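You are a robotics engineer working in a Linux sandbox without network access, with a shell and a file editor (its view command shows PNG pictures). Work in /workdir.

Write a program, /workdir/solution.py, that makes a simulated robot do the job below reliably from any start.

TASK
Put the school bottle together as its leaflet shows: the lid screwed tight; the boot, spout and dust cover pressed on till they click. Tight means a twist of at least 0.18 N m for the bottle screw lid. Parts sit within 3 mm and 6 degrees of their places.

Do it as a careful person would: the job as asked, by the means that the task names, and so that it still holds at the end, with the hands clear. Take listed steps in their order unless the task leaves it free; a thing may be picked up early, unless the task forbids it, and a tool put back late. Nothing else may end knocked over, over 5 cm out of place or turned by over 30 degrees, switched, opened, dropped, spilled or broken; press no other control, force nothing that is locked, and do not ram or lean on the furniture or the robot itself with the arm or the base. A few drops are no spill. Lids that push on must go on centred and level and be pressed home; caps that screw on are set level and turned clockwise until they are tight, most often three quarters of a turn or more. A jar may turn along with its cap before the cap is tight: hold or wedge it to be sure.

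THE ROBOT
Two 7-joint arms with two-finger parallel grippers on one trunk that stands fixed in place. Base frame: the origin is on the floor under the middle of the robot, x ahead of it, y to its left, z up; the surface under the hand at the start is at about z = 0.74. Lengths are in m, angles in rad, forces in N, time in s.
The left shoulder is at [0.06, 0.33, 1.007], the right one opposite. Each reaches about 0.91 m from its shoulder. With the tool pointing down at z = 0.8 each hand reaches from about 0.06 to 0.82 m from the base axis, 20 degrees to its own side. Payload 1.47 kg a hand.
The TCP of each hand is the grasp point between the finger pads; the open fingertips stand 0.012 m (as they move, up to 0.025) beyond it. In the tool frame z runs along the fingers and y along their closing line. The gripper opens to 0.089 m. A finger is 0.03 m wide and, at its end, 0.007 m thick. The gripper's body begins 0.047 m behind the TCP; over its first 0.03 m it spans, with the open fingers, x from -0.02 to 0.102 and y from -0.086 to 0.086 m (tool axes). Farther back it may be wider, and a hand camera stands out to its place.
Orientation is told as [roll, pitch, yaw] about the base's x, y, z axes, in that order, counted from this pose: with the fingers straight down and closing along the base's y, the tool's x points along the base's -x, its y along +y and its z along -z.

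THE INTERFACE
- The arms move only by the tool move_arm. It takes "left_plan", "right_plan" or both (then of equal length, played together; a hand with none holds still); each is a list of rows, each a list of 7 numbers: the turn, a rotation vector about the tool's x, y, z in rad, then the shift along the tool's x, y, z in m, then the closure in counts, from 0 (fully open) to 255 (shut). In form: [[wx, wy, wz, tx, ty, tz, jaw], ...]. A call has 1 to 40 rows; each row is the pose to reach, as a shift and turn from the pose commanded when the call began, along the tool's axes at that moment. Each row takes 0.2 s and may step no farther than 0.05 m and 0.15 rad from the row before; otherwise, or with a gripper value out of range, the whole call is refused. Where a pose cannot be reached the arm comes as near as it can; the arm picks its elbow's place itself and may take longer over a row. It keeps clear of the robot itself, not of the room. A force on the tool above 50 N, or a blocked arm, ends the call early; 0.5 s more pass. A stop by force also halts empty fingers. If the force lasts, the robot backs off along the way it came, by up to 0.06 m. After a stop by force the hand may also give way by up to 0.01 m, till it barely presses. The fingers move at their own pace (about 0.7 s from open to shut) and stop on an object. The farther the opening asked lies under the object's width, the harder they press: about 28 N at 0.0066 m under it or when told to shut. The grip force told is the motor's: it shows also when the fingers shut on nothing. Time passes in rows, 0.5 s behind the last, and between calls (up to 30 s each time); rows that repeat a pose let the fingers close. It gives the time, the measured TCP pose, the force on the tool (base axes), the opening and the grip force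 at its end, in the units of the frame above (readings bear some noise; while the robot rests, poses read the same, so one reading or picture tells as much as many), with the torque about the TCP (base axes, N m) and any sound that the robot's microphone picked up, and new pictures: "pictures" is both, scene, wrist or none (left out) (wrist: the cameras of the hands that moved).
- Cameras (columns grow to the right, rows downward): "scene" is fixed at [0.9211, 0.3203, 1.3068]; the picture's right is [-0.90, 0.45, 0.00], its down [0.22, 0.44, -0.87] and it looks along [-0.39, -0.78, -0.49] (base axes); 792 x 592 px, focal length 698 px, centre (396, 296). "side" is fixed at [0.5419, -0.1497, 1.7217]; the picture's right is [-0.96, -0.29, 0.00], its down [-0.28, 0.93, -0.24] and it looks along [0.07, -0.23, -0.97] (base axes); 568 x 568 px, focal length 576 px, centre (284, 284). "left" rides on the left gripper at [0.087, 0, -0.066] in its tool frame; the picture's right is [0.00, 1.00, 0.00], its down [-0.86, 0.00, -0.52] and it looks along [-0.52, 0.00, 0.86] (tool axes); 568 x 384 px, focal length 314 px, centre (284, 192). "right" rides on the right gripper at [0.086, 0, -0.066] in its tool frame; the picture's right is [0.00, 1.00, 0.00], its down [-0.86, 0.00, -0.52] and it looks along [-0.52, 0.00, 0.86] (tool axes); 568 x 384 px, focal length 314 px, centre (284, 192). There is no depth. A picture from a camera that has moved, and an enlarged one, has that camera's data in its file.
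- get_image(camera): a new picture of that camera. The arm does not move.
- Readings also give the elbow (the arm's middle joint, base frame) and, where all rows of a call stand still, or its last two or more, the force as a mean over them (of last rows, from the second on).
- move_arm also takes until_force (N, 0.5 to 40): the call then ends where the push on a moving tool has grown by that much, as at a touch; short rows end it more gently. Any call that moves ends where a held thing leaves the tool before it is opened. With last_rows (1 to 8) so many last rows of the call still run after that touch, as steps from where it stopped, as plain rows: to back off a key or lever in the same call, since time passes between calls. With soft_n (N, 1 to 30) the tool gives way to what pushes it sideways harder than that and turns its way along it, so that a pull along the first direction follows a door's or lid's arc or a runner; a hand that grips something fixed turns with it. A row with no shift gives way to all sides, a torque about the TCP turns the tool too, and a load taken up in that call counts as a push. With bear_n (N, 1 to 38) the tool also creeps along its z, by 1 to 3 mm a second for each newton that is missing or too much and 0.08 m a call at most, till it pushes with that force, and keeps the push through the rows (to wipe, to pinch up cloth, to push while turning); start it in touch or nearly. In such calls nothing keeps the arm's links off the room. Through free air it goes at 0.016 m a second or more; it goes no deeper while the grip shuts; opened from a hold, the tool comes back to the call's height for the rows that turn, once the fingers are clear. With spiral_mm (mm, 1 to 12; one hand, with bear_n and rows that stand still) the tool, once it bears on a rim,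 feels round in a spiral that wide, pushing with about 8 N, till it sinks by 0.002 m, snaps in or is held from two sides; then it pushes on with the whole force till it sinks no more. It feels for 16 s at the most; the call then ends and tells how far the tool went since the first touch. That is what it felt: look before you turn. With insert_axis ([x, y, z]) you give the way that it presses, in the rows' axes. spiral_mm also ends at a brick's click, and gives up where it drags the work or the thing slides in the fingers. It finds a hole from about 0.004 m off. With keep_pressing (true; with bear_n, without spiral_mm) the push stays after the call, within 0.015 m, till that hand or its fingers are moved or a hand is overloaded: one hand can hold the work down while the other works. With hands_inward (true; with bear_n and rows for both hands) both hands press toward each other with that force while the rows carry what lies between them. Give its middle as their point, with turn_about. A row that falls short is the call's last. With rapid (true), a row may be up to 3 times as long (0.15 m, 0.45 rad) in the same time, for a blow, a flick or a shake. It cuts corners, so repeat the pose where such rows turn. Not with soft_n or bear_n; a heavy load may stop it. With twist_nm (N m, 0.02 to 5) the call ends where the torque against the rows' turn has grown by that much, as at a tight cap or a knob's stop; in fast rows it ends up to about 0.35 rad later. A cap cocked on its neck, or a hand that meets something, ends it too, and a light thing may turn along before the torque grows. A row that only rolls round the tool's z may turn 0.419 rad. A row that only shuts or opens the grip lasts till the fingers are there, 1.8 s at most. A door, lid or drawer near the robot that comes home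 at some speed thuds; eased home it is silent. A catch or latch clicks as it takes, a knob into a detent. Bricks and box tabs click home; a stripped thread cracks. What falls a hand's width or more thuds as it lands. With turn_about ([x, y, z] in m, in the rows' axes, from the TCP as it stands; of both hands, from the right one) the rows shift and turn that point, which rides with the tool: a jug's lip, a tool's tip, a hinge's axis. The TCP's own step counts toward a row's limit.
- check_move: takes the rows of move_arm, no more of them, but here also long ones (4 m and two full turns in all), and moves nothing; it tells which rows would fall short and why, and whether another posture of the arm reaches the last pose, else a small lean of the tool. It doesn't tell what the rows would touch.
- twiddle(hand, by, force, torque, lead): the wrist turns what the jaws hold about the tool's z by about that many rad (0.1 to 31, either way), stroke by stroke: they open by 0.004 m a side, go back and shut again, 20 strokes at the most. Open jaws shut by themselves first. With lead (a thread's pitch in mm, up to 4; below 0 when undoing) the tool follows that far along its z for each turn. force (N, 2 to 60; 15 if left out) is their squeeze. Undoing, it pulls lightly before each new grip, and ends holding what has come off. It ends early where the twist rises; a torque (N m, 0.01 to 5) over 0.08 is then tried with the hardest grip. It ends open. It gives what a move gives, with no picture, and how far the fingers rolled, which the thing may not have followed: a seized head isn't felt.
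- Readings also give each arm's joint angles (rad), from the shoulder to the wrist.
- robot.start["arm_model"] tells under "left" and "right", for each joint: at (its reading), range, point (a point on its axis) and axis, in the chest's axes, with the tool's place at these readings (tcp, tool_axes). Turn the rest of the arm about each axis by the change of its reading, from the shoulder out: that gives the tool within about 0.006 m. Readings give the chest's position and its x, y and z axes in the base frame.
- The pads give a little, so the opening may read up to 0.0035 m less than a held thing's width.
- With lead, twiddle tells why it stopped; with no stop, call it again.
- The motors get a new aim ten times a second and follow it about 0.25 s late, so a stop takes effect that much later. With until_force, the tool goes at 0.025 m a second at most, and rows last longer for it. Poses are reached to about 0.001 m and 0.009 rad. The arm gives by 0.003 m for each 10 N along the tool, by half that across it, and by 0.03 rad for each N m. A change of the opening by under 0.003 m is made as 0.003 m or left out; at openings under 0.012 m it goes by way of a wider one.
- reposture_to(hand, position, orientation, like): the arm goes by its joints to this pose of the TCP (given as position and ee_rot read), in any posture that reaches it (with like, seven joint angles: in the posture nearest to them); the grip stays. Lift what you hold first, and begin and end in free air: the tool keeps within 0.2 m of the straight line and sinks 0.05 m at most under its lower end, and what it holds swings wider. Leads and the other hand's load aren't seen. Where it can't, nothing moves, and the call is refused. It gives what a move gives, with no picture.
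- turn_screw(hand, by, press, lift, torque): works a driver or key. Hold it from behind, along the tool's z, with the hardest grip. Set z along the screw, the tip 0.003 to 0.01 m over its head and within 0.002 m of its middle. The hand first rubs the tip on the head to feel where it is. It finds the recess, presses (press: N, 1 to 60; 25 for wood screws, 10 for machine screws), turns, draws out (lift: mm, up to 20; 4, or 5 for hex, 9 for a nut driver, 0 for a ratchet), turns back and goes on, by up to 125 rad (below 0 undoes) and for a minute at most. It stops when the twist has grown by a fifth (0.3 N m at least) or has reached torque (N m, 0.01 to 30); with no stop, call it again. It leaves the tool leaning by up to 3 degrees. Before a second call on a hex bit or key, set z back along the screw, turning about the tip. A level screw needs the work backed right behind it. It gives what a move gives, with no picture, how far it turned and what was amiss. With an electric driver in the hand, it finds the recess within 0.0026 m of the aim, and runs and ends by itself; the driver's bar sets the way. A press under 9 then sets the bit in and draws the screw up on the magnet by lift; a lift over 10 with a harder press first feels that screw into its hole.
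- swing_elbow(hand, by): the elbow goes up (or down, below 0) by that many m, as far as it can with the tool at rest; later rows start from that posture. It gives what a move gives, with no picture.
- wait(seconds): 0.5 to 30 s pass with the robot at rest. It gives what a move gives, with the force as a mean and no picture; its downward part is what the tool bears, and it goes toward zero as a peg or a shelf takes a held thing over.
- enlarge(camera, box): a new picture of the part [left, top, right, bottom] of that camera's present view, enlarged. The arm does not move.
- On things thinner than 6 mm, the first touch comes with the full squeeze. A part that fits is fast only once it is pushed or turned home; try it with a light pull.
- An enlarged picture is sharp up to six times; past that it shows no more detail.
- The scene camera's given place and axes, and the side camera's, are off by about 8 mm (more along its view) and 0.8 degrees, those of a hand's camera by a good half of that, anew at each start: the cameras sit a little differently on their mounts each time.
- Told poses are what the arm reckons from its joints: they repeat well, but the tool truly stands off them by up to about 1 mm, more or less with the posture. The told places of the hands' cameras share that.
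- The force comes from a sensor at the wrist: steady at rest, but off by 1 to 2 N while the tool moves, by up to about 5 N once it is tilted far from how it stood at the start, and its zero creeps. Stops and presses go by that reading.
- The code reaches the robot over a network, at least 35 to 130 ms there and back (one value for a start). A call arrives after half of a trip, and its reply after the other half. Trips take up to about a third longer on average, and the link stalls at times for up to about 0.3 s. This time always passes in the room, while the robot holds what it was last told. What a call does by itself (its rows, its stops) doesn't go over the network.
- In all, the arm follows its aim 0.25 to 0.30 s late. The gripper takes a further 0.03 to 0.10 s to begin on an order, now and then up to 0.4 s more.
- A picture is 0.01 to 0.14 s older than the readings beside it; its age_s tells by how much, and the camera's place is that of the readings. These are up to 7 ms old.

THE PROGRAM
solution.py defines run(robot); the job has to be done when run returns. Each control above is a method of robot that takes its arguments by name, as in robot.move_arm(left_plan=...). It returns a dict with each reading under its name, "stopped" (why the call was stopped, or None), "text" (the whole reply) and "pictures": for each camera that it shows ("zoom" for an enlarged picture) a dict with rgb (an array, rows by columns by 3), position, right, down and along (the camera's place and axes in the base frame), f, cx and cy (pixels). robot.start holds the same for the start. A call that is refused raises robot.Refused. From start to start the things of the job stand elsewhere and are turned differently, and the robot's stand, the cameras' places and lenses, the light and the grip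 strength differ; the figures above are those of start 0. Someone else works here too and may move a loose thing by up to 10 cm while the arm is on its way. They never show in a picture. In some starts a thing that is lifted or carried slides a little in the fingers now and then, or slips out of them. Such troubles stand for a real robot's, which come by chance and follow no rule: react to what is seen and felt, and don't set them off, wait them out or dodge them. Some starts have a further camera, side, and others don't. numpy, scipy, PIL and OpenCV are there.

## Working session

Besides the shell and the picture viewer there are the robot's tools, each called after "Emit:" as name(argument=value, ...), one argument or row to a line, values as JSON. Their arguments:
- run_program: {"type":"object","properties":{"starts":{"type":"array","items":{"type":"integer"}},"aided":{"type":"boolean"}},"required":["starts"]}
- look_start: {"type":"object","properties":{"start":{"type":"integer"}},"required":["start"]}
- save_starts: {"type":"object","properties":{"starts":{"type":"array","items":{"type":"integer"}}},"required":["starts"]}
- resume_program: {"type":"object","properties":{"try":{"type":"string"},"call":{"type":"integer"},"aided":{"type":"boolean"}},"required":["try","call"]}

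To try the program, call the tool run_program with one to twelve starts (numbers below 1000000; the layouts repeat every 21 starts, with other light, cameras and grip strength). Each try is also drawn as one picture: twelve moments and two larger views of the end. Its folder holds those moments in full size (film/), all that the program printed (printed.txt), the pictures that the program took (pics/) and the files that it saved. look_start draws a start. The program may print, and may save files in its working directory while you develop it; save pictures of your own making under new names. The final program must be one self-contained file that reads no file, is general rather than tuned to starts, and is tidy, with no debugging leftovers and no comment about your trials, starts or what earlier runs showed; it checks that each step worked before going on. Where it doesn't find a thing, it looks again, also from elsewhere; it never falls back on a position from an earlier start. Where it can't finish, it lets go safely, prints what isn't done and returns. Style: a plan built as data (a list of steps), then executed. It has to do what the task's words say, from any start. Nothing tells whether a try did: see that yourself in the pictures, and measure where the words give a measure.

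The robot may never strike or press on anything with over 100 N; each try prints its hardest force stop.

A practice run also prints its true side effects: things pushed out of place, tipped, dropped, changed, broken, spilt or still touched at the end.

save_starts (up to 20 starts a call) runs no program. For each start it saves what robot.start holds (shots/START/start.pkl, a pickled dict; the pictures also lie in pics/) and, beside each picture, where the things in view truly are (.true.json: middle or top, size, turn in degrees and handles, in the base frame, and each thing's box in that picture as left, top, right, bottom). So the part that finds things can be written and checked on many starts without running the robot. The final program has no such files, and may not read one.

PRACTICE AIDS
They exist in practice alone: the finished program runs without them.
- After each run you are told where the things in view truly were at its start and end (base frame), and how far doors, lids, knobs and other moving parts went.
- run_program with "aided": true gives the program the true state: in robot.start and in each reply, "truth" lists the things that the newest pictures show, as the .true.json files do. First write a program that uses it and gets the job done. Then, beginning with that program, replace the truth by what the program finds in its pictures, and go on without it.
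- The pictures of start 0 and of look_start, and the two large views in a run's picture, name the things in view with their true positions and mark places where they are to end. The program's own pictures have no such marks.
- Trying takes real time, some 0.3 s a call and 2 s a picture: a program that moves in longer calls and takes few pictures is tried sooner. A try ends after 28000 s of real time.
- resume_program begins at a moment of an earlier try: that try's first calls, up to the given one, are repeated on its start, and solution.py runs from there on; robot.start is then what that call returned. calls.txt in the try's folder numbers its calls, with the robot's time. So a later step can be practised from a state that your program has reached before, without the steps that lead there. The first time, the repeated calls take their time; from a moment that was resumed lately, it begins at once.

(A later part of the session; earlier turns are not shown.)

```bash
cd /workdir; cat src/60_job*
```

```text
# ---------------------------------------------------------------- handling

LEAD = 0.37 * MM    # how far the lid sinks for each radian
TIGHT = 0.3         # N m to tighten it to


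class Job(Bench):
    holding = False     # whether the left hand is at the bottle
    hemmed_in = False   # whether the hand has found no way to a part

    def hold_pose(self, place):
        """The left hand round the bottle between boot and band, nearly level, its camera on top.

        It comes in at an angle to its arm, which keeps the wrist joints off their ends.
        """
        yaw = bearing(place - self.left.shoulder) - 0.4
        return Pose(flat(place) + (self.level + 0.052) * UP - 0.006 * heading(yaw), tool(yaw + np.pi, 0.14 - np.pi / 2))

    def room_at(self, point):
        cell = np.clip((point - self.grid[0, 0])[:2] / self.cell, 0, np.array(self.room.shape) - 1)
        return self.room[tuple(cell.astype(int))]

    def spot_worth(self, spot, work):
        """How well a spot suits the work: both hands reach it, and it is clear of the parts and the edge."""
        margin = self.room_at(spot)
        left, right = (np.linalg.norm(flat(spot - arm.shoulder)) for arm in (self.left, self.right))
        if margin < 0.045 or left > 0.82 or not 0.3 < right < 0.6:
            return -np.inf
        ahead = unit(flat(self.hold_pose(spot).axis))
        worth = 2 * min(margin, 0.07) + 0.3 * min(margin, 0.11)
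        for part, pose in self.places.items():
            offset = flat(pose.apply(part.middle) - spot)
            distance = np.linalg.norm(offset)
            if part is not work:
                worth -= 5 * max(0, 0.06 + (0.035 if part is BOTTLE else part.size) - distance)
            if part not in (work, BOTTLE):
                worth -= 0.7 * max(0, 0.14 - distance)
            if part in (LID, SPOUT, COVER):
                worth -= 1.5 * max(0, 0.13 - np.linalg.norm(offset - np.clip(offset @ ahead, -0.25, 0) * ahead))
        return worth - 5 * max(0, 0.15 - np.linalg.norm(flat(self.clutter - spot), axis=1).min(initial=1))

    def choose_spot(self, work):
        spot = max(self.grid[::2, ::2].reshape(-1, 3), key=lambda spot: self.spot_worth(spot, work))
        log("spot", spot, self.spot_worth(spot, work))
        if self.spot_worth(spot, work) == -np.inf:
            raise Retry("there is no clear spot in reach of both hands")
        self.spot = flat(spot) + self.level * UP

    def survey(self):
        self.park_left()
        views = self.survey_views()
        self.camera.balance(views)
        rough = {part: found[0][0] for part in PARTS
                 if (found := candidates(views, part, self.level, [0.0])) and found[0][1] > 0.55}
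        if self.camera.dazzled:
            views = [self.scene_view()]
            self.align(views[0], rough)
        else:
            calibrate(views, rough, 5 * MM, 0.008)
        log("mount", self.camera.mount * 1e3, len(rough))
        self.places, self.upright = {}, set(PARTS)
        self.search(views)

    def feel_table(self):
        arm = self.right
        self.choose_spot(BOOT)
        arm.opening = 0.0
        touch = min((Pose(self.spot + fingertip(0) * UP, tool(arm.middle_yaw(self.spot) + swing))
                     for swing in np.linspace(-2.4, 2.4, 13)),
                    key=lambda pose: -self.clearance([pose], 0.02, self.obstacles()))
        self.travel(touch + 0.06 * UP)
        arm.move(touch + 0.012 * UP, until_force=6)
        touched = not arm.move(touch + -0.015 * UP, step=0.0015, until_force=3)
        rise = arm.pose.p[2] - fingertip(0) - 0.5 * MM - self.level
        log("table", rise)
        arm.move(touch + 0.06 * UP)
        if not touched or rise > 0.01:
            raise Retry("there is no bare table at the chosen spot")
        self.level += rise
        self.spot = self.spot + rise * UP
        self.places = {part: pose + rise * UP for part, pose in self.places.items()}

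    # ---- taking a part

    def grasp_at(self, part, pose, R):
        """The tool pose that has the part between the pads, their lowest corner at the part's grip height."""
        slope = R[:, 0] @ pose.axis
        across = -0.007 * np.clip(slope / 0.4, -1, 1)
        crossing = pose.apply((part.tip + (0.015 - abs(across)) * abs(slope)) * UP)
        return Pose(crossing - R @ [across, 0, fingertip(part.width)], R)

    def backed(self, part, grasp):
        """The pose from which the fingers go straight in to the grasp."""
        behind = grasp.local(self.places[part].apply(part.cloud))[:, 2].min()
        return grasp + (behind - fingertip(part.width) - 0.03) * grasp.axis

    def plan_grasp(self, part):
        arm, pose, options = self.right, self.places[part], []
        others = self.obstacles(part)
        if LOOP in part.members:
            along_loop = bearing(pose.R @ part.members[LOOP].R[:, 0])
            yaws = along_loop + np.add.outer([0, np.pi], np.linspace(-0.3, 0.3, 5)).ravel()
        else:
            yaws = arm.middle_yaw(pose.p) + np.linspace(-2.6, 2.6, 27)
        for yaw, pitch in itertools.product(yaws, (0, -0.1, -0.2, -0.3, -0.42, -0.55, -0.7, -0.85, 0.15, 0.3, 0.5)):
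            grasp = self.grasp_at(part, pose, tool(yaw, pitch))
            above = self.backed(part, grasp)
            if arm.reaches(grasp + 0.01 * UP) and arm.reaches(above):
                cost = abs(pitch) + 0.01 * abs(arm.swing(grasp) - arm.swing(arm.pose)) + 0.02 * (pitch > 0)
                options.append((cost, grasp, above))
        best, best_cost = None, np.inf
        for cost, grasp, above in sorted(options, key=lambda option: option[0]):
            if cost >= best_cost:
                break
            way = arm.line(above, grasp, 0.02) + [above]
            gap = self.clearance(way, part.width + 0.02, others)
            cost += 4 * max(0, 0.03 - gap) + 100 * max(0, 0.008 - gap)
            cost += 6 * max(0, 0.035 - self.clearance(way, part.width + 0.02, self.clutter))
            if cost < best_cost and gap > 0.001:
                best, best_cost = grasp, cost
        if best is None:
            self.hemmed_in = True
            raise Retry(f"no way to take the {part.name}")
        log("grasp", part, arm.swing(best), arm.angles(best)[1:], best_cost)
        return best

    @staticmethod
    def opening_for(part, width):
        return min(WIDEST, max(part.width, width - 0.004) + 0.02)

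    def take(self, part, planned, width):
        """Grip the part as planned, wherever the camera now shows it, and lift it."""
        arm, grip = self.right, self.places[part].inverse() * planned
        arm.opening = self.opening_for(part, width)
        self.travel(self.backed(part, planned))
        grasp = self.locate(self.check_places(self.look()), part) * grip
        arm.move(self.backed(part, grasp))
        if not arm.move(grasp, step=0.005, until_force=6):
            self.hemmed_in = True
            raise Retry(f"the hand met something on its way to the {part.name}")
        pose = self.locate(self.look(), part)
        arm.settle(pose * grip, 0.5 * MM)
        arm.grip(width - max(0.012, part.give + 0.004))
        log("closed", part, arm.width, arm.squeeze, arm.force, arm.joints)
        del self.places[part]
        if arm.squeeze < 3 or not arm.opening < arm.width < width + 0.003:
            raise Retry(f"the {part.name} is not between the fingers")
        arm.held, self.in_hand = part, arm.pose.inverse() * pose
        self.in_hand.p[1] -= self.in_hand.apply(part.middle)[1]
        if not arm.move(arm.pose + 0.012 * UP):
            raise Retry(f"the {part.name} did not come up")

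    def pick(self, part):
        self.set_upright(part)
        self.take(part, self.plan_grasp(part), part.width)

    # ---- a part that has fallen over

    def turning_grips(self, part, lean, height):
        """Grips at a height of a part that lies at a lean, each with the most upright pose that it can set down.

        The best come first. The last ones can only carry the part as it lies.
        """
        fallen, girth, options = part.resting(lean, 0, 0 * UP), part.girth(height), []
        tipping = lean - 0.5 if lean > 2 else 0.9 * np.arctan2(part.girth(0), part.height)
        ends = [part.resting(less, 0, 0 * UP) for less in np.arange(0, tipping, 0.1)] + [fallen]
        for yaw, pitch, across, depth in itertools.product((0, np.pi), np.arange(-1.2, 1.21, 0.1),
                                                           (-0.008, 0, 0.008), (0.004, 0.008, 0.012)):
            R = tool(yaw, pitch)
            grasp = Pose(fallen.apply(height * UP) - R @ [across, 0, fingertip(girth) - depth], R)
            grip = fallen.inverse() * grasp
            if headroom(grasp, girth) > 0 and self.clearance([grip], girth + 0.004, part.cloud) > 0.0015:
                end = next(end for end in ends if headroom(end * grip, girth) > -0.006)
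                drop = max(0, -headroom(end * grip, girth))
                options.append((end.lean + 20 * drop + 10 * (abs(across) - depth), grip, end + drop * UP))
        return [option[1:] for option in sorted(options, key=lambda option: option[0])]

    def plan_turn(self, part, place):
        """How to take a fallen part and set it down at `place`, as upright as the hand can turn it.

        Returns the two tool poses and the part's width at the grip. To reach one that lies far out, the hand
        rolls round it or takes it near its foot.
        """
        arm, pose = self.right, self.places[part]
        others, centre = np.vstack([self.obstacles(part), self.clutter]), flat(pose.apply(part.middle))
        spins = np.arange(0, 2 * np.pi, 0.3) if pose.lean > 3 else [bearing(pose.axis)]
        lies = [part.resting(pose.lean, spin, centre + self.level * UP) for spin in spins]
        sideways = arm.middle_yaw(place) + np.add.outer([0, 0.4, -0.4, 0.8, -0.8], [np.pi / 2, -np.pi / 2]).ravel()

        def forearm_clear(pose):
            forearm = np.linspace(arm.wrist(pose), arm.shoulder, 12)
            return np.linalg.norm(forearm[:, None] - others[::10], axis=2).min() > 0.075

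        def first_free(poses, opening):
            ways = ([pose, pose + -0.06 * pose.axis, pose + 0.05 * UP] for pose in poses)
            return next((way[0] for way in ways if all(map(arm.reaches, way)) and forearm_clear(way[0])
                         and self.clearance(way, opening, others) > 0.006), None)

        for height in (part.waist, min(part.waist, 0.025)):
            girth, grips = part.girth(height), self.turning_grips(part, pose.lean, height)
            opening = self.opening_for(part, girth)
            for roll, (grip, end) in itertools.product((0, 0.25, -0.25, 0.5, -0.5), grips):
                grasps = (lie * Pose(0 * UP, turn(roll * UP)) * grip for lie in lies)
                grasp = first_free((grasp for grasp in grasps
                                    if min(headroom(grasp, gap, self.level) for gap in (girth, opening)) > 0), opening)
                put = grasp and first_free((Pose(place, turn(spin * UP)) * end * grip for spin in sideways), opening)
                if put:
                    log("turn", part, np.degrees(pose.lean), np.degrees(end.lean), height, roll, arm.angles(grasp), arm.swing(grasp), arm.angles(put), arm.swing(put), grip.inverse().apply(height * UP) * 1e3)
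                    return grasp, put, girth
        self.hemmed_in = True
        raise Retry(f"no way to take the fallen {part.name}")

    def straighten(self):
        """Rise and point the fingers down again the way they leant, so that the wrist does not turn over."""
        arm = self.right
        self.travel(self.cleared(Pose(flat(arm.pose.p) + (self.level + 0.15) * UP, tool(arm.angles(arm.pose)[0]))))
        log("  joints", arm.joints)

    def set_upright(self, part):
        """Make sure that a part stands on its foot, turning it back with a new grip for each quarter turn."""
        point = self.place(part).apply(part.middle)
        for _ in range(5):
            if part in self.upright or not part.leans:
                return self.upright.add(part)
            self.examine(part, point)
            if self.places[part].lean < 0.2:
                return self.upright.add(part)
            point = self.free_place()
            grasp, put, girth = self.plan_turn(part, point)
            self.take(part, grasp, girth)
            self.straighten()
            self.set_down(put, 0.04)
            self.straighten()
            self.right.untwist()
        raise Retry(f"the {part.name} does not stay upright")

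    # ---- putting a part

    def see_load(self, view):
        """Measure how the held part sits in the fingers now."""
        part, axes = self.right.held.gripped(self.in_hand.R[1], self.right.width), view.hand.R
        taken = view.hand * self.in_hand
        fits = [fit([view], part, taken + -sunk * UP, SLID_IN_HAND, axes, 4 * MM) for sunk in (0, 0.006, 0.012)]
        rough, _ = max(fits, key=lambda item: item[1])
        pose, support = fit_either(self.zoom(view, part, rough), part, taken, STILL_IN_HAND, SLID_IN_HAND, axes, rough)
        share = coverage(view, part, pose) or 0
        log("load", part, support, share)
        if support < 0.3 or share < 0.15:
            raise Retry(f"the {part.name} is not in the fingers as it was taken")
        self.in_hand = view.hand.inverse() * pose

    def release(self):
        arm, part = self.right, self.right.held
        self.places[part] = arm.pose * self.in_hand
        arm.grip(max(part.width, arm.width) + 0.012)
        arm.held = None
        self.withdraw()

    def withdraw(self):
        """Back the open fingers out along their axis, till they are over the things near them."""
        arm = self.right
        cloud = self.obstacles()
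        near = cloud[np.linalg.norm(flat(cloud - arm.pose.p), axis=1) < 0.04]
        depth = fingertip(0) + 0.012 - arm.pose.local(near)[:, 2].min(initial=1)
        if depth > 0:
            arm.move(arm.drawn_in(arm.pose + -min(depth, 0.12) * arm.pose.axis), step=0.015)

    def aside(self, pose, distance):
        """The pose, moved so that the camera sees past the held part to what would lie under it."""
        return pose + -distance * unit(flat(pose.R[:, 0]))

    def peek(self, over):
        """The pose beside `over` that shows the camera most of the work."""
        work = self.work
        points = self.places[work].apply(work.cloud[work.cloud[:, 2] > work.height - 0.03])

        def worth(distance):
            pose = self.aside(over, distance)
            view = copy.copy(self.first_view)
            view.told = pose * self.hand_from_camera.inverse()
            seen = view.sees(points, [(fingers(self.right.width), pose), (self.right.held.solids, pose * self.in_hand)])
            return seen.mean() - 3 * abs(distance) - (not self.right.reaches(pose))

        return self.aside(over, max(np.arange(-0.06, 0.061, 0.005), key=worth))

    def plan_put(self, foot, rise):
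        """How to turn the held part to set its foot at `foot` from `rise` above, keeping it well over the table."""
< truncated lines 288-368 >
...+ 0.012
        self.pick(part)
        offsets = [0 * UP, 0 * UP] + [1.5 * MM * heading(angle) for angle in np.radians([0, 180, 60, 240, 120, 300])]
        for offset in offsets:
            R = self.plan_put(self.place(self.work).p + part.seat * UP, rise)
            self.travel(self.peek(Pose(self.places[self.work].p + (part.seat + rise) * UP, R) * self.in_hand.inverse()))
            view = self.look()
            self.see_load(view)
            put = Pose(self.locate(view, self.work).p + part.seat * UP + offset, R) * self.in_hand.inverse()
            arm.move(put + rise * UP, step=0.012, until_force=8)
            arm.settle(put + (rise - 0.007) * UP)
            short = self.lower(put)
            if short < part.near and self.work_is_there():
                self.upright.discard(part)
                self.release()
                return short < part.short + 0.009
            arm.move(put + rise * UP, step=0.004)
        raise Retry(f"the {part.name} does not go on")

    def overlook(self, height):
        """Look down on the work from just over the given height."""
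        arm, foot = self.right, self.place(self.work).p
        yaw = arm.middle_yaw(foot) + np.clip(arm.swing(arm.pose), -2.5, 2.5)
        self.travel(arm.drawn_in(Pose(foot + (height + 0.035) * UP, tool(yaw))))
        return self.look()

    def inspect(self, part, short):
        """Whether the part sits on the work, about `short` over its seat. If so it counts to the work from now on."""
        under = self.work.under if part in self.work.members else self.work
        foot = self.place(self.work)
        spin = bearing(foot.R.T @ self.places[part].R[:, 0]) if part in self.places else 0.0
        seat = Pose((part.seat + short) * UP, turn(spin * UP))
        both = under.plus(part, seat)
        view, screens = self.overlook(both.height), self.bodies(self.work, part)
        foot, usual, close = self.measure(view, both, foot, screens)
        screens.append((under.solids, foot))
        pose, support = fit_either(close, part, foot * seat, ON_TABLE, ON_BOTTLE, screens=screens)
        share, off = coverage(view, part, pose, screens) or 0, foot.inverse() * pose + -seat.p
        log("inspect", part, foot, usual, "off", off.p * 1e3, np.degrees(pose.lean), support, share)
        proud, shift = off.p[2] + part.width / 2 * np.sin(pose.lean), flat(off.apply(part.middle))
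        seen = support > max(0.35, 0 if part is LOOP else 0.65 * usual) and share > 0.15
        if not seen or proud > 3 * MM or np.linalg.norm(shift) > part.play + 2.5 * MM:
            return False
        self.places = {other: place for other, place in self.places.items() if other not in (self.work, part)}
        shift = unit(shift) * min(np.linalg.norm(shift), part.play)
        self.work = under.plus(part, Pose(shift + (part.seat + max(0, short + off.p[2])) * UP,
                                          turn(bearing(off.R[:, 0]) * UP)))
        self.places[self.work] = foot
        return True

    def push_down(self, part, done):
        """Push on the part with the fingertips, harder step by step, till `done` says so.

        The bottle's rim is too thin for that: they close on its neck and push on its shoulder.
        """
        arm, by_neck, ledge = self.right, part is BOTTLE, part.seat + (part.ledge or part.height)
        highest = max(self.work.height, 0 if part in self.work.members else part.entry + part.height)
        foot = self.locate(self.overlook(highest), self.work).p
        home = Pose(foot + (ledge + fingertip(part.rim)) * UP, tool(arm.angles(arm.pose)[0]))
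        over = home + (highest - ledge + 0.006) * UP
        arm.grip(part.rim + 0.012 * by_neck)
        arm.settle(over)
        if by_neck:
            if not arm.move(home + 0.004 * UP, step=0.004, until_force=6):
                raise Retry("the hand met something on its way to the neck")
            arm.grip(part.rim - 0.012)
            if abs(arm.width - part.rim) > 0.004:
                raise Retry("the neck is not between the fingers")
        if not arm.move(home + -0.003 * UP, step=0.0015, until_force=3):
            for _ in range(60):
                arm.push(home, 2.5 * MM)
                log("  press", (arm.pose.p - home.p) * 1e3, arm.force, arm.width)
                short = arm.pose.p[2] - home.p[2]
                if done(short) or arm.force[2] > 40 or short < -0.004 or arm.stopped and not arm.lost_touch:
                    break
            arm.relax()
        if part.ledge:
            arm.grip(part.rim + 0.012)
        arm.move(over + 0.006 * UP, step=0.005)

    def distance_to_work(self, part):
        return np.linalg.norm(flat(self.places[part].apply(part.middle) - self.place(self.work).p))

    def perched(self, part):
        """Whether the part is on the work already, home or not. If it was seen elsewhere, its colour is no proof."""
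        elsewhere = part in self.places and self.distance_to_work(part) > 0.03
        if elsewhere and part in self.upright:
            return False
        view, screens = self.overlook(max(self.work.height, part.entry + part.height)), self.bodies(part)
        poses = [Pose(self.places[self.work].p + height * UP, turn(spin * UP))
                 for height in np.arange(part.seat, part.entry + 0.004, 0.003) for spin in part.spins(0, 24)]
        shares = [coverage(view, part, pose, screens) or 0 for pose in poses]
        pose = poses[np.argmax(shares)]
        log("perched", part, max(shares), elsewhere)
        if max(shares) < 0.45:
            return False
        if elsewhere and fit([self.zoom(view, part, pose)], part, pose, ON_BOTTLE, screens=screens)[1] < 0.4:
            return False
        self.places[part] = pose
        return True

    def put_on(self, part):
        near_seat = self.perched(part) or self.bring(part)
        if near_seat and self.inspect(part, part.short):
            return
        if not self.perched(part):
            raise Retry(f"the {part.name} has come off")
        self.push_down(part, lambda short: short < part.short + 0.002 and self.right.force[2] > 10)
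        if not self.inspect(part, part.short):
            raise Retry(f"the {part.name} is not in its place")

    def press(self, part):
        """Press till the part clicks.

        A pop tells that the part or the boot has come loose, and calls for one more click. A push on the lid
        gives that of the boot.
        """
        def clicked(*_):
            return self.sounds.count("snap") > self.sounds.count("pop")

        for pushed in (part, LID if LID in self.work.members else part):
            if not clicked():
                self.push_down(pushed, clicked)
        if not self.inspect(part, 0.0):
            raise Retry(f"the {part.name} is not in its place")
        if not clicked():
            raise Retry(f"the {part.name} did not click home")
        self.sounds.clear()

    # ---- the lid

    def park_left(self):
        self.left.move(Pose(self.left.shoulder + [0.3, -0.08, 0.08], tool(0.5)), step=0.04)
        self.holding = False

    def hold_bottle(self):
        arm, grasp = self.left, self.hold_pose(self.place(self.work).p)
        back = -unit(flat(grasp.axis))
        self.travel(self.right.drawn_in(self.right.pose + (0.06 * UP - 0.11 * back)))
        self.holding = True
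        arm.move(grasp + 0.12 * back + 0.2 * UP)
        if not arm.move(grasp + 0.09 * back, until_force=12):
            raise Retry("the left hand met something")
        grasp = self.hold_pose(self.locate(self.overlook(self.work.height), self.work).p)
        if not arm.move(grasp, step=0.005, until_force=8):
            raise Retry("the left hand met something")
        arm.settle(grasp, 0.5 * MM)
        arm.grip(0.04)
        log("left", (arm.pose.p - grasp.p) * 1e3, arm.width, arm.squeeze, arm.force)
        if not 0.049 < arm.width < 0.057:
            raise Retry("the left hand has not got the bottle")

    def let_go_bottle(self):
        arm, back = self.left, -unit(flat(self.left.pose.axis))
        if self.holding:
            arm.grip(WIDEST)
            arm.move(arm.pose + 0.1 * back, step=0.015)
            arm.move(arm.pose + 0.03 * back + 0.2 * UP)
            self.park_left()

    def stroke(self, axis):
        """Turn the lid clockwise as far as the wrist goes. Returns the angle, and whether it got tight."""
        arm, start = self.right, self.right.swing(self.right.pose)

        def turned(angles):
            poses = (arm.aim.turned(turn(-angle * UP), axis) + -LEAD * angle * UP for angle in angles)
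            return list(itertools.takewhile(lambda pose: arm.reaches(pose) and arm.swing(pose) > -SWING, poses))

        while poses := turned(0.05 * np.arange(1, 37)):
            arm.play(poses, loaded=True, twist_nm=0.13)
            log("turn", start - arm.swing(arm.pose), arm.pose.p * 1e3, arm.force, arm.moment, bool(arm.stopped))
            for _ in range(8 if arm.stopped else 0):
                arm.play((turned([0.02]) or [arm.aim]) * 2, loaded=True)
                log("tighten", arm.moment)
                if arm.moment[2] > TIGHT:
                    return start - arm.swing(arm.pose), True
        return start - arm.swing(arm.pose), False

    def grip_lid(self, axis, height, swing):
        arm = self.right
        grasp = self.grasp_at(LID, Pose(axis + height * UP), tool(arm.middle_yaw(axis) + swing))
        if not arm.move(grasp, step=0.004, **({"until_force": 6} if arm.pose.p[2] > grasp.p[2] + 0.004 else {})):
            raise Retry("the hand met something on its way to the lid")
        arm.settle(grasp)
        arm.grip(LID.width - 0.012)
        if abs(arm.width - LID.width) > 0.003:
            raise Retry("the lid is not between the fingers")
        return grasp

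    def screw_tight(self):
        arm = self.right
        self.hold_bottle()
        foot = self.place(self.work).p
        arm.opening = LID.width + 0.012
        self.travel(Pose(foot + (self.work.height + 0.035) * UP, tool(arm.middle_yaw(foot) + 2.6)))
        axis, height, turned = self.locate(self.look(), self.work).p, self.work.members[LID].p[2], 0.0
        while True:
            grasp = self.grip_lid(axis, max(height - LEAD * turned, LID.seat), 2.6)
            for _ in range(6):
                if arm.force[2] < 7 and turned == 0:
                    arm.push(grasp, 2 * MM)
            angle, tight = self.stroke(axis)
            turned += angle
            arm.relax()
            arm.grip(LID.width + 0.012)
            if tight or turned > 24 or angle < 1:
                break
        log("screwed", turned, tight)
        self.withdraw()
        if not tight:
            raise Retry("the lid does not get tight")
        if not self.inspect(LID, 0.0):
            raise Retry("the lid is tight before it is down")

    # ---- when something has gone wrong

    def free_hands(self):
        """Set down what the right hand holds, or open it where it is, and take the left hand away."""
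        arm, part = self.right, self.right.held
        if not part or arm.squeeze < 3:
            arm.held = None
            arm.grip(arm.width + 0.012)
            self.withdraw()
        elif part in self.upright:
            arm.move(arm.drawn_in(arm.pose + 0.06 * UP))
            arm.untwist()
            self.stand(self.free_place())
        else:
            self.set_down(arm.pose + (self.level - (arm.pose * self.in_hand).apply(part.cloud)[:, 2].min()) * UP, 0.02)
        arm.untwist()
        self.let_go_bottle()

    def free_place(self):
        """Bare table in easy reach, away from the edge and from all things."""
        points, room = self.grid[::2, ::2].reshape(-1, 3), self.room[::2, ::2].ravel()
        usable = (room > 0.04) & (np.linalg.norm(flat(points - self.right.shoulder - AHEAD), axis=1) < 0.26)
        if not usable.any():
            raise Retry("there is no free place on the table")
        points, room = flat(points[usable]) + self.level * UP, room[usable]
        things = np.vstack([self.obstacles()[::20], self.clutter, self.spot])
        gaps = np.linalg.norm(flat(points[:, None] - things), axis=2).min(1)
        reach = np.linalg.norm(flat(points - self.right.shoulder), axis=1)
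        return points[np.argmax(np.minimum(gaps, 0.09) + np.minimum(room, 0.12) - 3 * np.maximum(0, reach - 0.58))]

    def regroup(self):
        """Empty the hands, look at everything anew, and move the work if it stands badly or in the way."""
        self.free_hands()
        self.search([self.scene_view()] if self.camera.dazzled else self.survey_views())
        if self.work:
            hemmed_in, self.hemmed_in, self.spot = self.hemmed_in, False, self.place(self.work).p
            nearest = min((self.distance_to_work(part) for part in self.loose() if part in self.places), default=1)
            stands_badly = SPOUT not in self.work.members and self.spot_worth(self.spot, self.work) < -0.1
            if nearest > 0.03 and (stands_badly or hemmed_in and nearest < 0.16):
                self.take_to_spot(self.work)

    def retire(self):
        self.free_hands()
        self.travel(self.right.rest)


# ---------------------------------------------------------------- the plan

PLAN = [
    ("find the parts and a clear spot", Job.survey),
    ("feel the height of the table", Job.feel_table),
    ("stand the boot on the clear spot", Job.take_to_spot, BOOT),
    ("check the camera against the boot", Job.calibrate_on_boot),
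    ("set the bottle in the boot", Job.put_on, BOTTLE),
    ("press the bottle into the boot", Job.press, BOTTLE),
    ("slide the grip band down the bottle", Job.put_on, BAND),
    ("lay the carry loop round the neck", Job.put_on, LOOP),
    ("hang the fruit basket in the mouth", Job.put_on, BASKET),
    ("set the lid on the neck", Job.put_on, LID),
    ("hold the bottle and screw the lid tight", Job.screw_tight),
    ("let go of the bottle", Job.let_go_bottle),
    ("set the spout on the lid", Job.put_on, SPOUT),
    ("press the spout home", Job.press, SPOUT),
    ("set the dust cover over the spout", Job.put_on, COVER),
    ("press the dust cover home", Job.press, COVER),
    ("take the hands clear", Job.retire),
]
ATTEMPTS = 8


def run(robot):
    job = Job(robot)

    def attempt(text, *actions):
        try:
            for action in actions:
                action()
        except (Retry, robot.Refused) as trouble:
            print(f"{text}: {trouble}")
            log("RETRY", str(trouble))
            return False
        return True

    for number, (text, method, *arguments) in enumerate(PLAN):
        log("==", text)
        step = partial(method, job, *arguments)
        if not (attempt(text, step) or any(attempt(text, job.regroup, step) for _ in range(ATTEMPTS - 1))):
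            attempt("let go", job.retire)
            print("not done: " + "; ".join(step[0] for step in PLAN[number:]))
            return
    print("done")
```

```bash
cd /workdir; sed -n 285,372p src/60_job.py
```

```text
    def plan_put(self, foot, rise):
        """How to turn the held part to set its foot at `foot` from `rise` above, keeping it well over the table."""
        arm, part, options = self.right, self.right.held, []
        others = np.vstack([self.obstacles(self.work), self.clutter])
        for spin in np.radians(np.arange(0, 360, 5)):
            put = Pose(foot, turn(spin * UP)) * self.in_hand.inverse()
            way = [put, put + rise * UP, self.aside(put + rise * UP, 0.04)]
            if not all(map(arm.reaches, way)):
                continue
            cost = 50 * max(0, 0.02 - self.clearance(way, part.width + 0.012, others, load=False))
            cost += 4 * max(0, 0.1 - self.room_at(self.aside(put, 0.04).p))
            if part is LOOP:
                cost += abs(wrap(spin - bearing(foot - self.left.shoulder) + np.pi / 2))
            cost += 0.1 * abs(arm.swing(put) - (2.4 if part is LID else arm.swing(arm.pose)))
            options.append((cost, spin))
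        if not options:
            raise Retry(f"no way to bring the {part.name} to its place")
        return turn(min(options)[1] * UP)

    def set_down(self, put, rise):
        """Lower the hand to a pose, or till what it holds meets the table, and let go."""
        self.travel(put + rise * UP)
        self.right.move(put + -0.003 * UP, step=0.002, until_force=3)
        log("stand", (self.right.pose.p - put.p) * 1e3, self.right.width, self.right.joints)
        self.release()

    def stand(self, place):
        part, pose = self.right.held, Pose(place, self.plan_put(place, 0.02))
        self.set_down(pose * self.in_hand.inverse(), 0.02)
        self.places[part] = pose

    def take_to_spot(self, part):
        self.choose_spot(part)
        self.pick(part)
        self.stand(self.spot)
        self.work = part

    def calibrate_on_boot(self):
        """Look at the boot from three sides: it stands in one place only if the camera's mount is right."""
        arm, views, before = self.right, [], self.camera.mount
        for swing in np.array([2.1, 0.0, -2.1]) * (1 if arm.swing(arm.pose) > 0 else -1):
            self.travel(self.cleared(Pose(self.place(BOOT).p + 0.08 * UP, tool(arm.middle_yaw(self.spot) + swing))))
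            view = self.look()
            self.places[BOOT], score = slide_to_match(view, BOOT, self.places[BOOT], 0.015, self.bodies(BOOT))
            if score < 0.4:
                raise Retry("the boot is not where it was")
            views.append(self.zoom(view, BOOT, self.places[BOOT]))
        poses = {BOOT: fit(views, BOOT, self.places[BOOT], ON_TABLE, reach=4 * MM)[0]}
        calibrate(views, poses, 3 * MM, 1e-5)
        supports = [fit([view], BOOT, poses[BOOT], [1e-5] * 6, reach=MM)[1] for view in views]
        log("mount", self.camera.mount * 1e3, np.array(supports))
        log("locate", BOOT, poses[BOOT], 0, 0)
        if min(supports) < 0.4:
            self.camera.mount = before
            raise Retry("the views of the boot do not agree")
        self.places.update(poses)

    def lower(self, put):
        """Lower the held part toward its seat, pushing if it fits tightly. Returns how far short it is."""
        arm, part = self.right, self.right.held
        # Beside the basket's flange the fingertips meet the neck, so it slides the last bit by itself.
        enough = 0.007 if part is BASKET else part.short + 0.002
        arm.move(put + -MM * UP, step=0.002, until_force=3)
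        log("lowered", part, (arm.pose.p - put.p) * 1e3, arm.force, arm.width)
        for _ in range(60):
            if arm.pose.p[2] - put.p[2] < enough or arm.force[2] > 0.55 * arm.squeeze:
                break
            arm.push(put, 2.5 * MM)
            log("  pushed", (arm.pose.p - put.p) * 1e3, arm.force)
        arm.relax()
        return arm.pose.p[2] - put.p[2]

    def work_is_there(self):
        share = coverage(self.look(), self.work, self.places[self.work], self.bodies(self.work))
        log("there", self.work, share)
        return share is None or share > 0.25

    def bring(self, part):
        """Take the part and leave it on the work, trying a little to each side if it does not enter.

        Returns whether it went down to near its seat; one that fits tightly may stick on the way.
        """
        arm, rise = self.right, part.entry - part.seat + 0.012
        self.pick(part)
        offsets = [0 * UP, 0 * UP] + [1.5 * MM * heading(angle) for angle in np.radians([0, 180, 60, 240, 120, 300])]
        for offset in offsets:
            R = self.plan_put(self.place(self.work).p + part.seat * UP, rise)
```

```bash
cd /workdir; cat src/50_bench.py; cat dev/pm.py
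```

```text
# ---------------------------------------------------------------- the bench

AHEAD = (0.56, 0, 0)    # from the right shoulder to the middle of the table area that is surveyed


class Bench:
    """Knows where things are, and moves the right hand among them."""

    def __init__(self, robot):
        self.robot, self.sounds = robot, []
        self.right, self.left = Arm(robot, "right", self.sounds), Arm(robot, "left", self.sounds)
        self.camera, self.scene_camera = Camera(), Camera()
        self.first_view = View(robot.start["pictures"]["right"], self.camera)
        self.hand_from_camera = self.first_view.told.inverse() * self.right.pose
        self.level = 0.74
        self.places = {}
        self.upright = set()
        self.work = None
        self.in_hand = None
        self.clutter = np.zeros((0, 3))

    # ---- seeing

    def bodies(self, *but):
        """What may hide a part: the other parts, and the left hand."""
        bodies = [(part.solids, pose) for part, pose in self.places.items() if part not in but]
        if self.right.held and self.right.held not in but:
            bodies.append((self.right.held.solids, self.right.pose * self.in_hand))
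        return bodies + [(hand(self.left.width), self.left.pose)]

    def place(self, part):
        if part not in self.places:
            raise Retry(f"the {part.name} has not been found")
        return self.places[part]

    def view(self, reply, name):
        view = View(reply["pictures"][name], self.camera)
        view.hand = view.told * self.hand_from_camera
        view.screens.append((fingers(self.right.width), view.hand))
        return view

    def look(self):
        self.right.play([self.right.pose] * 2)
        return self.view(self.robot.get_image(camera="right"), "right")

    def zoom(self, view, part, pose):
        corners = view.project(pose.apply(part.cloud))
        low, high = np.clip([corners.min(0), corners.max(0)], 0, view.size)
        size = view.size * np.clip(((high - low + 0.012 * view.scale(pose.p)) / view.size).max(), 1 / 5, 1)
        corner = np.clip((low + high - size) / 2, 0, view.size - size)
        return self.view(self.robot.enlarge(camera="right", box=[int(v) for v in (*corner, *(corner + size))]), "zoom")

    def measure(self, view, part, pose, screens):
        """Fit a part that rests near a pose: the pose, the support of its edges, and the close view."""
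        def best(view, starts, reach):
            fits = ((*fit([view], part, start, ON_TABLE, reach=reach, screens=screens), view) for start in starts)
            return max(fits, key=lambda item: item[1])

        rough = best(view, [pose, slide_to_match(view, part, pose, 0.012, screens)[0]], 3 * MM)[0]
        found = best(self.zoom(view, part, rough), [rough, pose], 1.2 * MM)
        if found[1] > 0.55:
            return found
        around = [pose + [x, y, 0] for x, y in itertools.product(np.arange(-8, 9, 4) * MM, repeat=2)]
        return max(found, best(self.zoom(view, part, pose), around, 2 * MM), key=lambda item: item[1])

    def locate(self, view, part):
        """Measure a part that should be in the view, near its known place."""
        screens = self.bodies(part)
        pose, support, _ = self.measure(view, part, self.place(part), screens)
        share = coverage(view, part, pose, screens)
        log("locate", part, pose, share, support)
        share = 0.4 if share is None else share
        if share < 0.25 or support + share / 4 < 0.45:
            del self.places[part]
            raise Retry(f"the {part.name} is not where it was")
        self.places[part] = pose
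        return pose

    def check_places(self, view):
        """Make sure that the loose parts in the view are still where they were."""
        for part in self.loose():
            if part in self.places:
                share = coverage(view, part, self.places[part], self.bodies(part), least=0.7)
                log("  seen", part, share) if share is not None and share < 0.4 else None
                if share is not None and share < 0.1:
                    raise Retry(f"the {part.name} is not where it was")
        return view

    def look_from(self, point, swing, height):
        """Look at a point of the table from `height` or more, with the last joint turned by `swing`."""
        yaw = self.right.middle_yaw(point) + swing
        self.right.opening = WIDEST
        back = UP - 0.37 * heading(yaw)
        self.travel(self.cleared(Pose(flat(point) + self.level * UP + height * back, tool(yaw)), back))
        return self.look()

    def survey_views(self, offset=AHEAD, swings=(-2.6, -1.3, 0.0, 1.4)):
        return [self.look_from(self.right.shoulder + offset, swing, 0.32) for swing in swings]

    def scene_view(self):
        """The view of the fixed camera, which stands in for the survey if the hand's camera is dazzled."""
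        self.travel(self.right.rest)
        return View(self.robot.get_image(camera="scene")["pictures"]["scene"], self.scene_camera)

    def align(self, view, poses):
        """Shift a view's camera so that it shows the parts where they are known to stand."""
        gaps = [pose.p - other.p for part, pose in poses.items()
                for other, _ in candidates([view], part, self.level, [0.0])[:1]]
        gaps = [gap for gap in gaps if np.linalg.norm(gap) < 0.05]
        if gaps:
            view.camera.mount[:3] += np.median(gaps, axis=0) @ view.told.R

    def examine(self, part, point):
        """Look closely from three sides at a part that may have fallen over, and find how it lies."""
        leans, screens, views, closes = np.radians([0, *part.leans]), self.bodies(part), [], []
        for swing in np.array([2.1, 0.0, -2.1]) * (1 if self.right.swing(self.right.pose) > 0 else -1):
            views.append(self.look_from(point, swing, 0.14))
            found = [pose for pose, _ in candidates(views[-1:], part, self.level, leans, screens)
                     if np.linalg.norm(flat(pose.p - point)) < 0.15]
            if found:
                point = found[0].apply(part.middle)
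                closes.append(self.zoom(views[-1], part, found[0]))
        pose, support = tell_lie(views, closes, part, flat(point) + self.level * UP, screens)
        log("search", part, pose, np.degrees(bearing(pose.axis)), support)
        if support < 0.45:
            raise Retry(f"the {part.name} is not where it was")
        self.places[part] = pose

    def loose(self):
        """The parts that are still to go on."""
        return [part for part in PARTS if not self.work or part not in self.work.members]

    def hidden(self, views, part, pose):
        return all(coverage(view, part, pose, self.bodies(), least=0.7) is None for view in views)

    def search(self, views):
        """Find afresh the work and the loose parts, however they lie, looking from elsewhere for any that is missing.

        A part that has moved no longer counts as upright, unless the hand's camera is too dazzled to examine it.
        """
        before, self.places = self.places, {}
        missing = [self.work] * bool(self.work) + self.loose()
        for elsewhere in (None, (0.6, 0.17, 0), (0.45, -0.17, 0)):
            if elsewhere and missing:
                views += [self.scene_view()] if self.camera.dazzled else self.survey_views(elsewhere, (1.0, -1.2))
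            for part in list(missing):
                self.places.pop(part, None)
                pose, score = find(views, part, self.level, [0.0], self.bodies())
                if score < 0.5 and part in before and self.hidden(views, part, before[part]):
                    self.places[part] = before[part]
                    continue
                if score < 0.4 or before and (part not in before or np.linalg.norm(pose.p - before[part].p) > 0.008):
                    self.upright.discard(part)
                if score < 0.7 and part not in self.upright and part is not self.work:
                    fallen = find(views, part, self.level, np.radians(part.leans), self.bodies())
                    pose, score = fallen if fallen[1] > score + 0.05 else (pose, score)
                log("search", part, pose, score)
                if score > 0.4:
                    self.places[part] = pose
                if score > 0.5:
                    missing.remove(part)
                    if self.camera.dazzled and pose.lean < 0.2:
                        self.upright.add(part)
        self.map_table(views)

    def map_table(self, views):
        """Mark on a grid how far the bare table reaches round each point, and where unknown things stand on it."""
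        self.cell = 0.005
        x, y = np.meshgrid(np.arange(0.1, 1.05, self.cell), np.arange(-0.9, 0.2, self.cell), indexing="ij")
        self.grid = np.stack([x, y, np.full_like(x, self.level)], -1)
        points = self.grid.reshape(-1, 3)
        seen, table, wood = np.zeros((3, len(points)))
        for view in views:
            sees, pixels = view.sees(points, self.bodies()), view.pixels(points)
            seen += sees
            table += sees & view.table[pixels]
            wood += sees & view.wood[pixels]
        known = np.zeros(len(points), bool)
        for part, pose in self.places.items():
            known |= np.linalg.norm(flat(points - pose.apply(part.middle)), axis=1) < part.size + 0.008

        def cleaned(mask, *operations):
            mask = mask.reshape(x.shape).astype(np.uint8)
            for operation in operations:
                mask = cv2.morphologyEx(mask, operation, np.ones((3, 3)))
            return mask

        bare = cleaned(known | (table > 0.4 * seen), cv2.MORPH_OPEN, cv2.MORPH_CLOSE)
        self.room = cv2.distanceTransform(bare, cv2.DIST_L2, 5) * self.cell
        unknown = ~known & (seen >= min(2, len(views))) & (wood == 0)
        border = self.grid[cleaned(unknown, cv2.MORPH_CLOSE, cv2.MORPH_OPEN, cv2.MORPH_GRADIENT) > 0][::8]
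        self.clutter = np.vstack([border + height * UP for height in np.arange(0.01, 0.17, 0.03)])

    # ---- keeping clear

    def obstacles(self, *but):
        clouds = [pose.apply(part.cloud[::2]) for part, pose in self.places.items() if part not in but]
        return np.vstack(clouds + [self.left.pose.apply(box.surface(0.012)) for box in hand(self.left.width)])

    def clearance(self, poses, opening, cloud, load=True):
        """The least gap between the cloud and the hand, with what it holds, at any of the poses."""
        gap, boxes = 0.05, hand(opening)
        for pose in poses:
            near = pose.local(cloud[np.linalg.norm(cloud - (pose.p - 0.07 * pose.axis), axis=1) < 0.28])
            if len(near):
                gap = min(gap, *(box.distance(near).min() for box in boxes))
                for solid in self.right.held.solids if self.right.held and load else ():
                    gap = min(gap, solid.bounds.distance(self.in_hand.local(near) - solid.centre).min())
        return gap

    def cleared(self, pose, direction=UP):
        """The first pose along a direction that is in reach and keeps the hand clear of all things."""
        arm, cloud = self.right, np.vstack([self.obstacles(), self.clutter])
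        for distance in np.arange(0, 0.25, 0.01):
            moved = arm.drawn_in(pose + distance * direction)
            if self.clearance([moved], max(arm.width, arm.opening), cloud) > 0.02:
                break
        return moved

    def travel(self, target):
        """Go up, across and down to a pose, as low as is safe."""
        arm, cloud = self.right, np.vstack([self.obstacles(), self.clutter])
        opening, best = max(arm.width, arm.opening), None
        wanted = min(0.025, *(self.clearance([end], opening, cloud) - 0.002 for end in (arm.pose, target)))
        for lift in np.arange(0, 0.33, 0.02):
            height = max(arm.pose.p[2], target.p[2]) + lift
            over = [arm.drawn_in(end + (height - end.p[2]) * UP) for end in (arm.pose, target)]
            legs = [arm.line(arm.pose, over[0]), list(map(arm.drawn_in, arm.line(*over))), arm.line(over[1], target)]
            spare = min(self.clearance(legs[1], opening, cloud) - (0.025 if lift else max(wanted, 0.012)),
                        self.clearance(legs[0] + legs[2], opening, cloud) - min(wanted, 0.004))
            if best is None or spare > best[0]:
                best = spare, legs
            if spare >= 0:
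                break
        for leg in best[1]:
            gap = arm.pose.inverse() * leg[-1]
            guard = {"until_force": 10} if leg[-1].p[2] < arm.pose.p[2] - 0.004 else {}
            if np.linalg.norm(gap.p) > 1.5 * MM or np.linalg.norm(turn_vector(gap.R)) > 0.015:
                if not arm.follow(leg, **guard):
                    self.clutter = np.vstack([self.clutter, arm.pose.p + 0.03 * arm.pose.axis])
                    raise Retry("the hand met something on its way")


import sys,glob,cv2,numpy as np,json
sys.path.insert(0,'/workdir/dev')
from mont import mont
def pm(run,sel,cols=4,scale=.7,out='dev/m0.png'):
    fs=[f for f in sorted(glob.glob('runs/%s/pics/*.png'%run)) if not '/000' in f]
    fs=sel(fs); ims=[]
    for f in fs:
        im=cv2.resize(cv2.imread(f)[:,:,::-1].copy(),(568,384)); cv2.putText(im,f.split('/')[-1][:-4],(5,24),0,0.9,(255,255,0),2); ims.append(im)
    mont(ims,cols,out,scale=scale)
```

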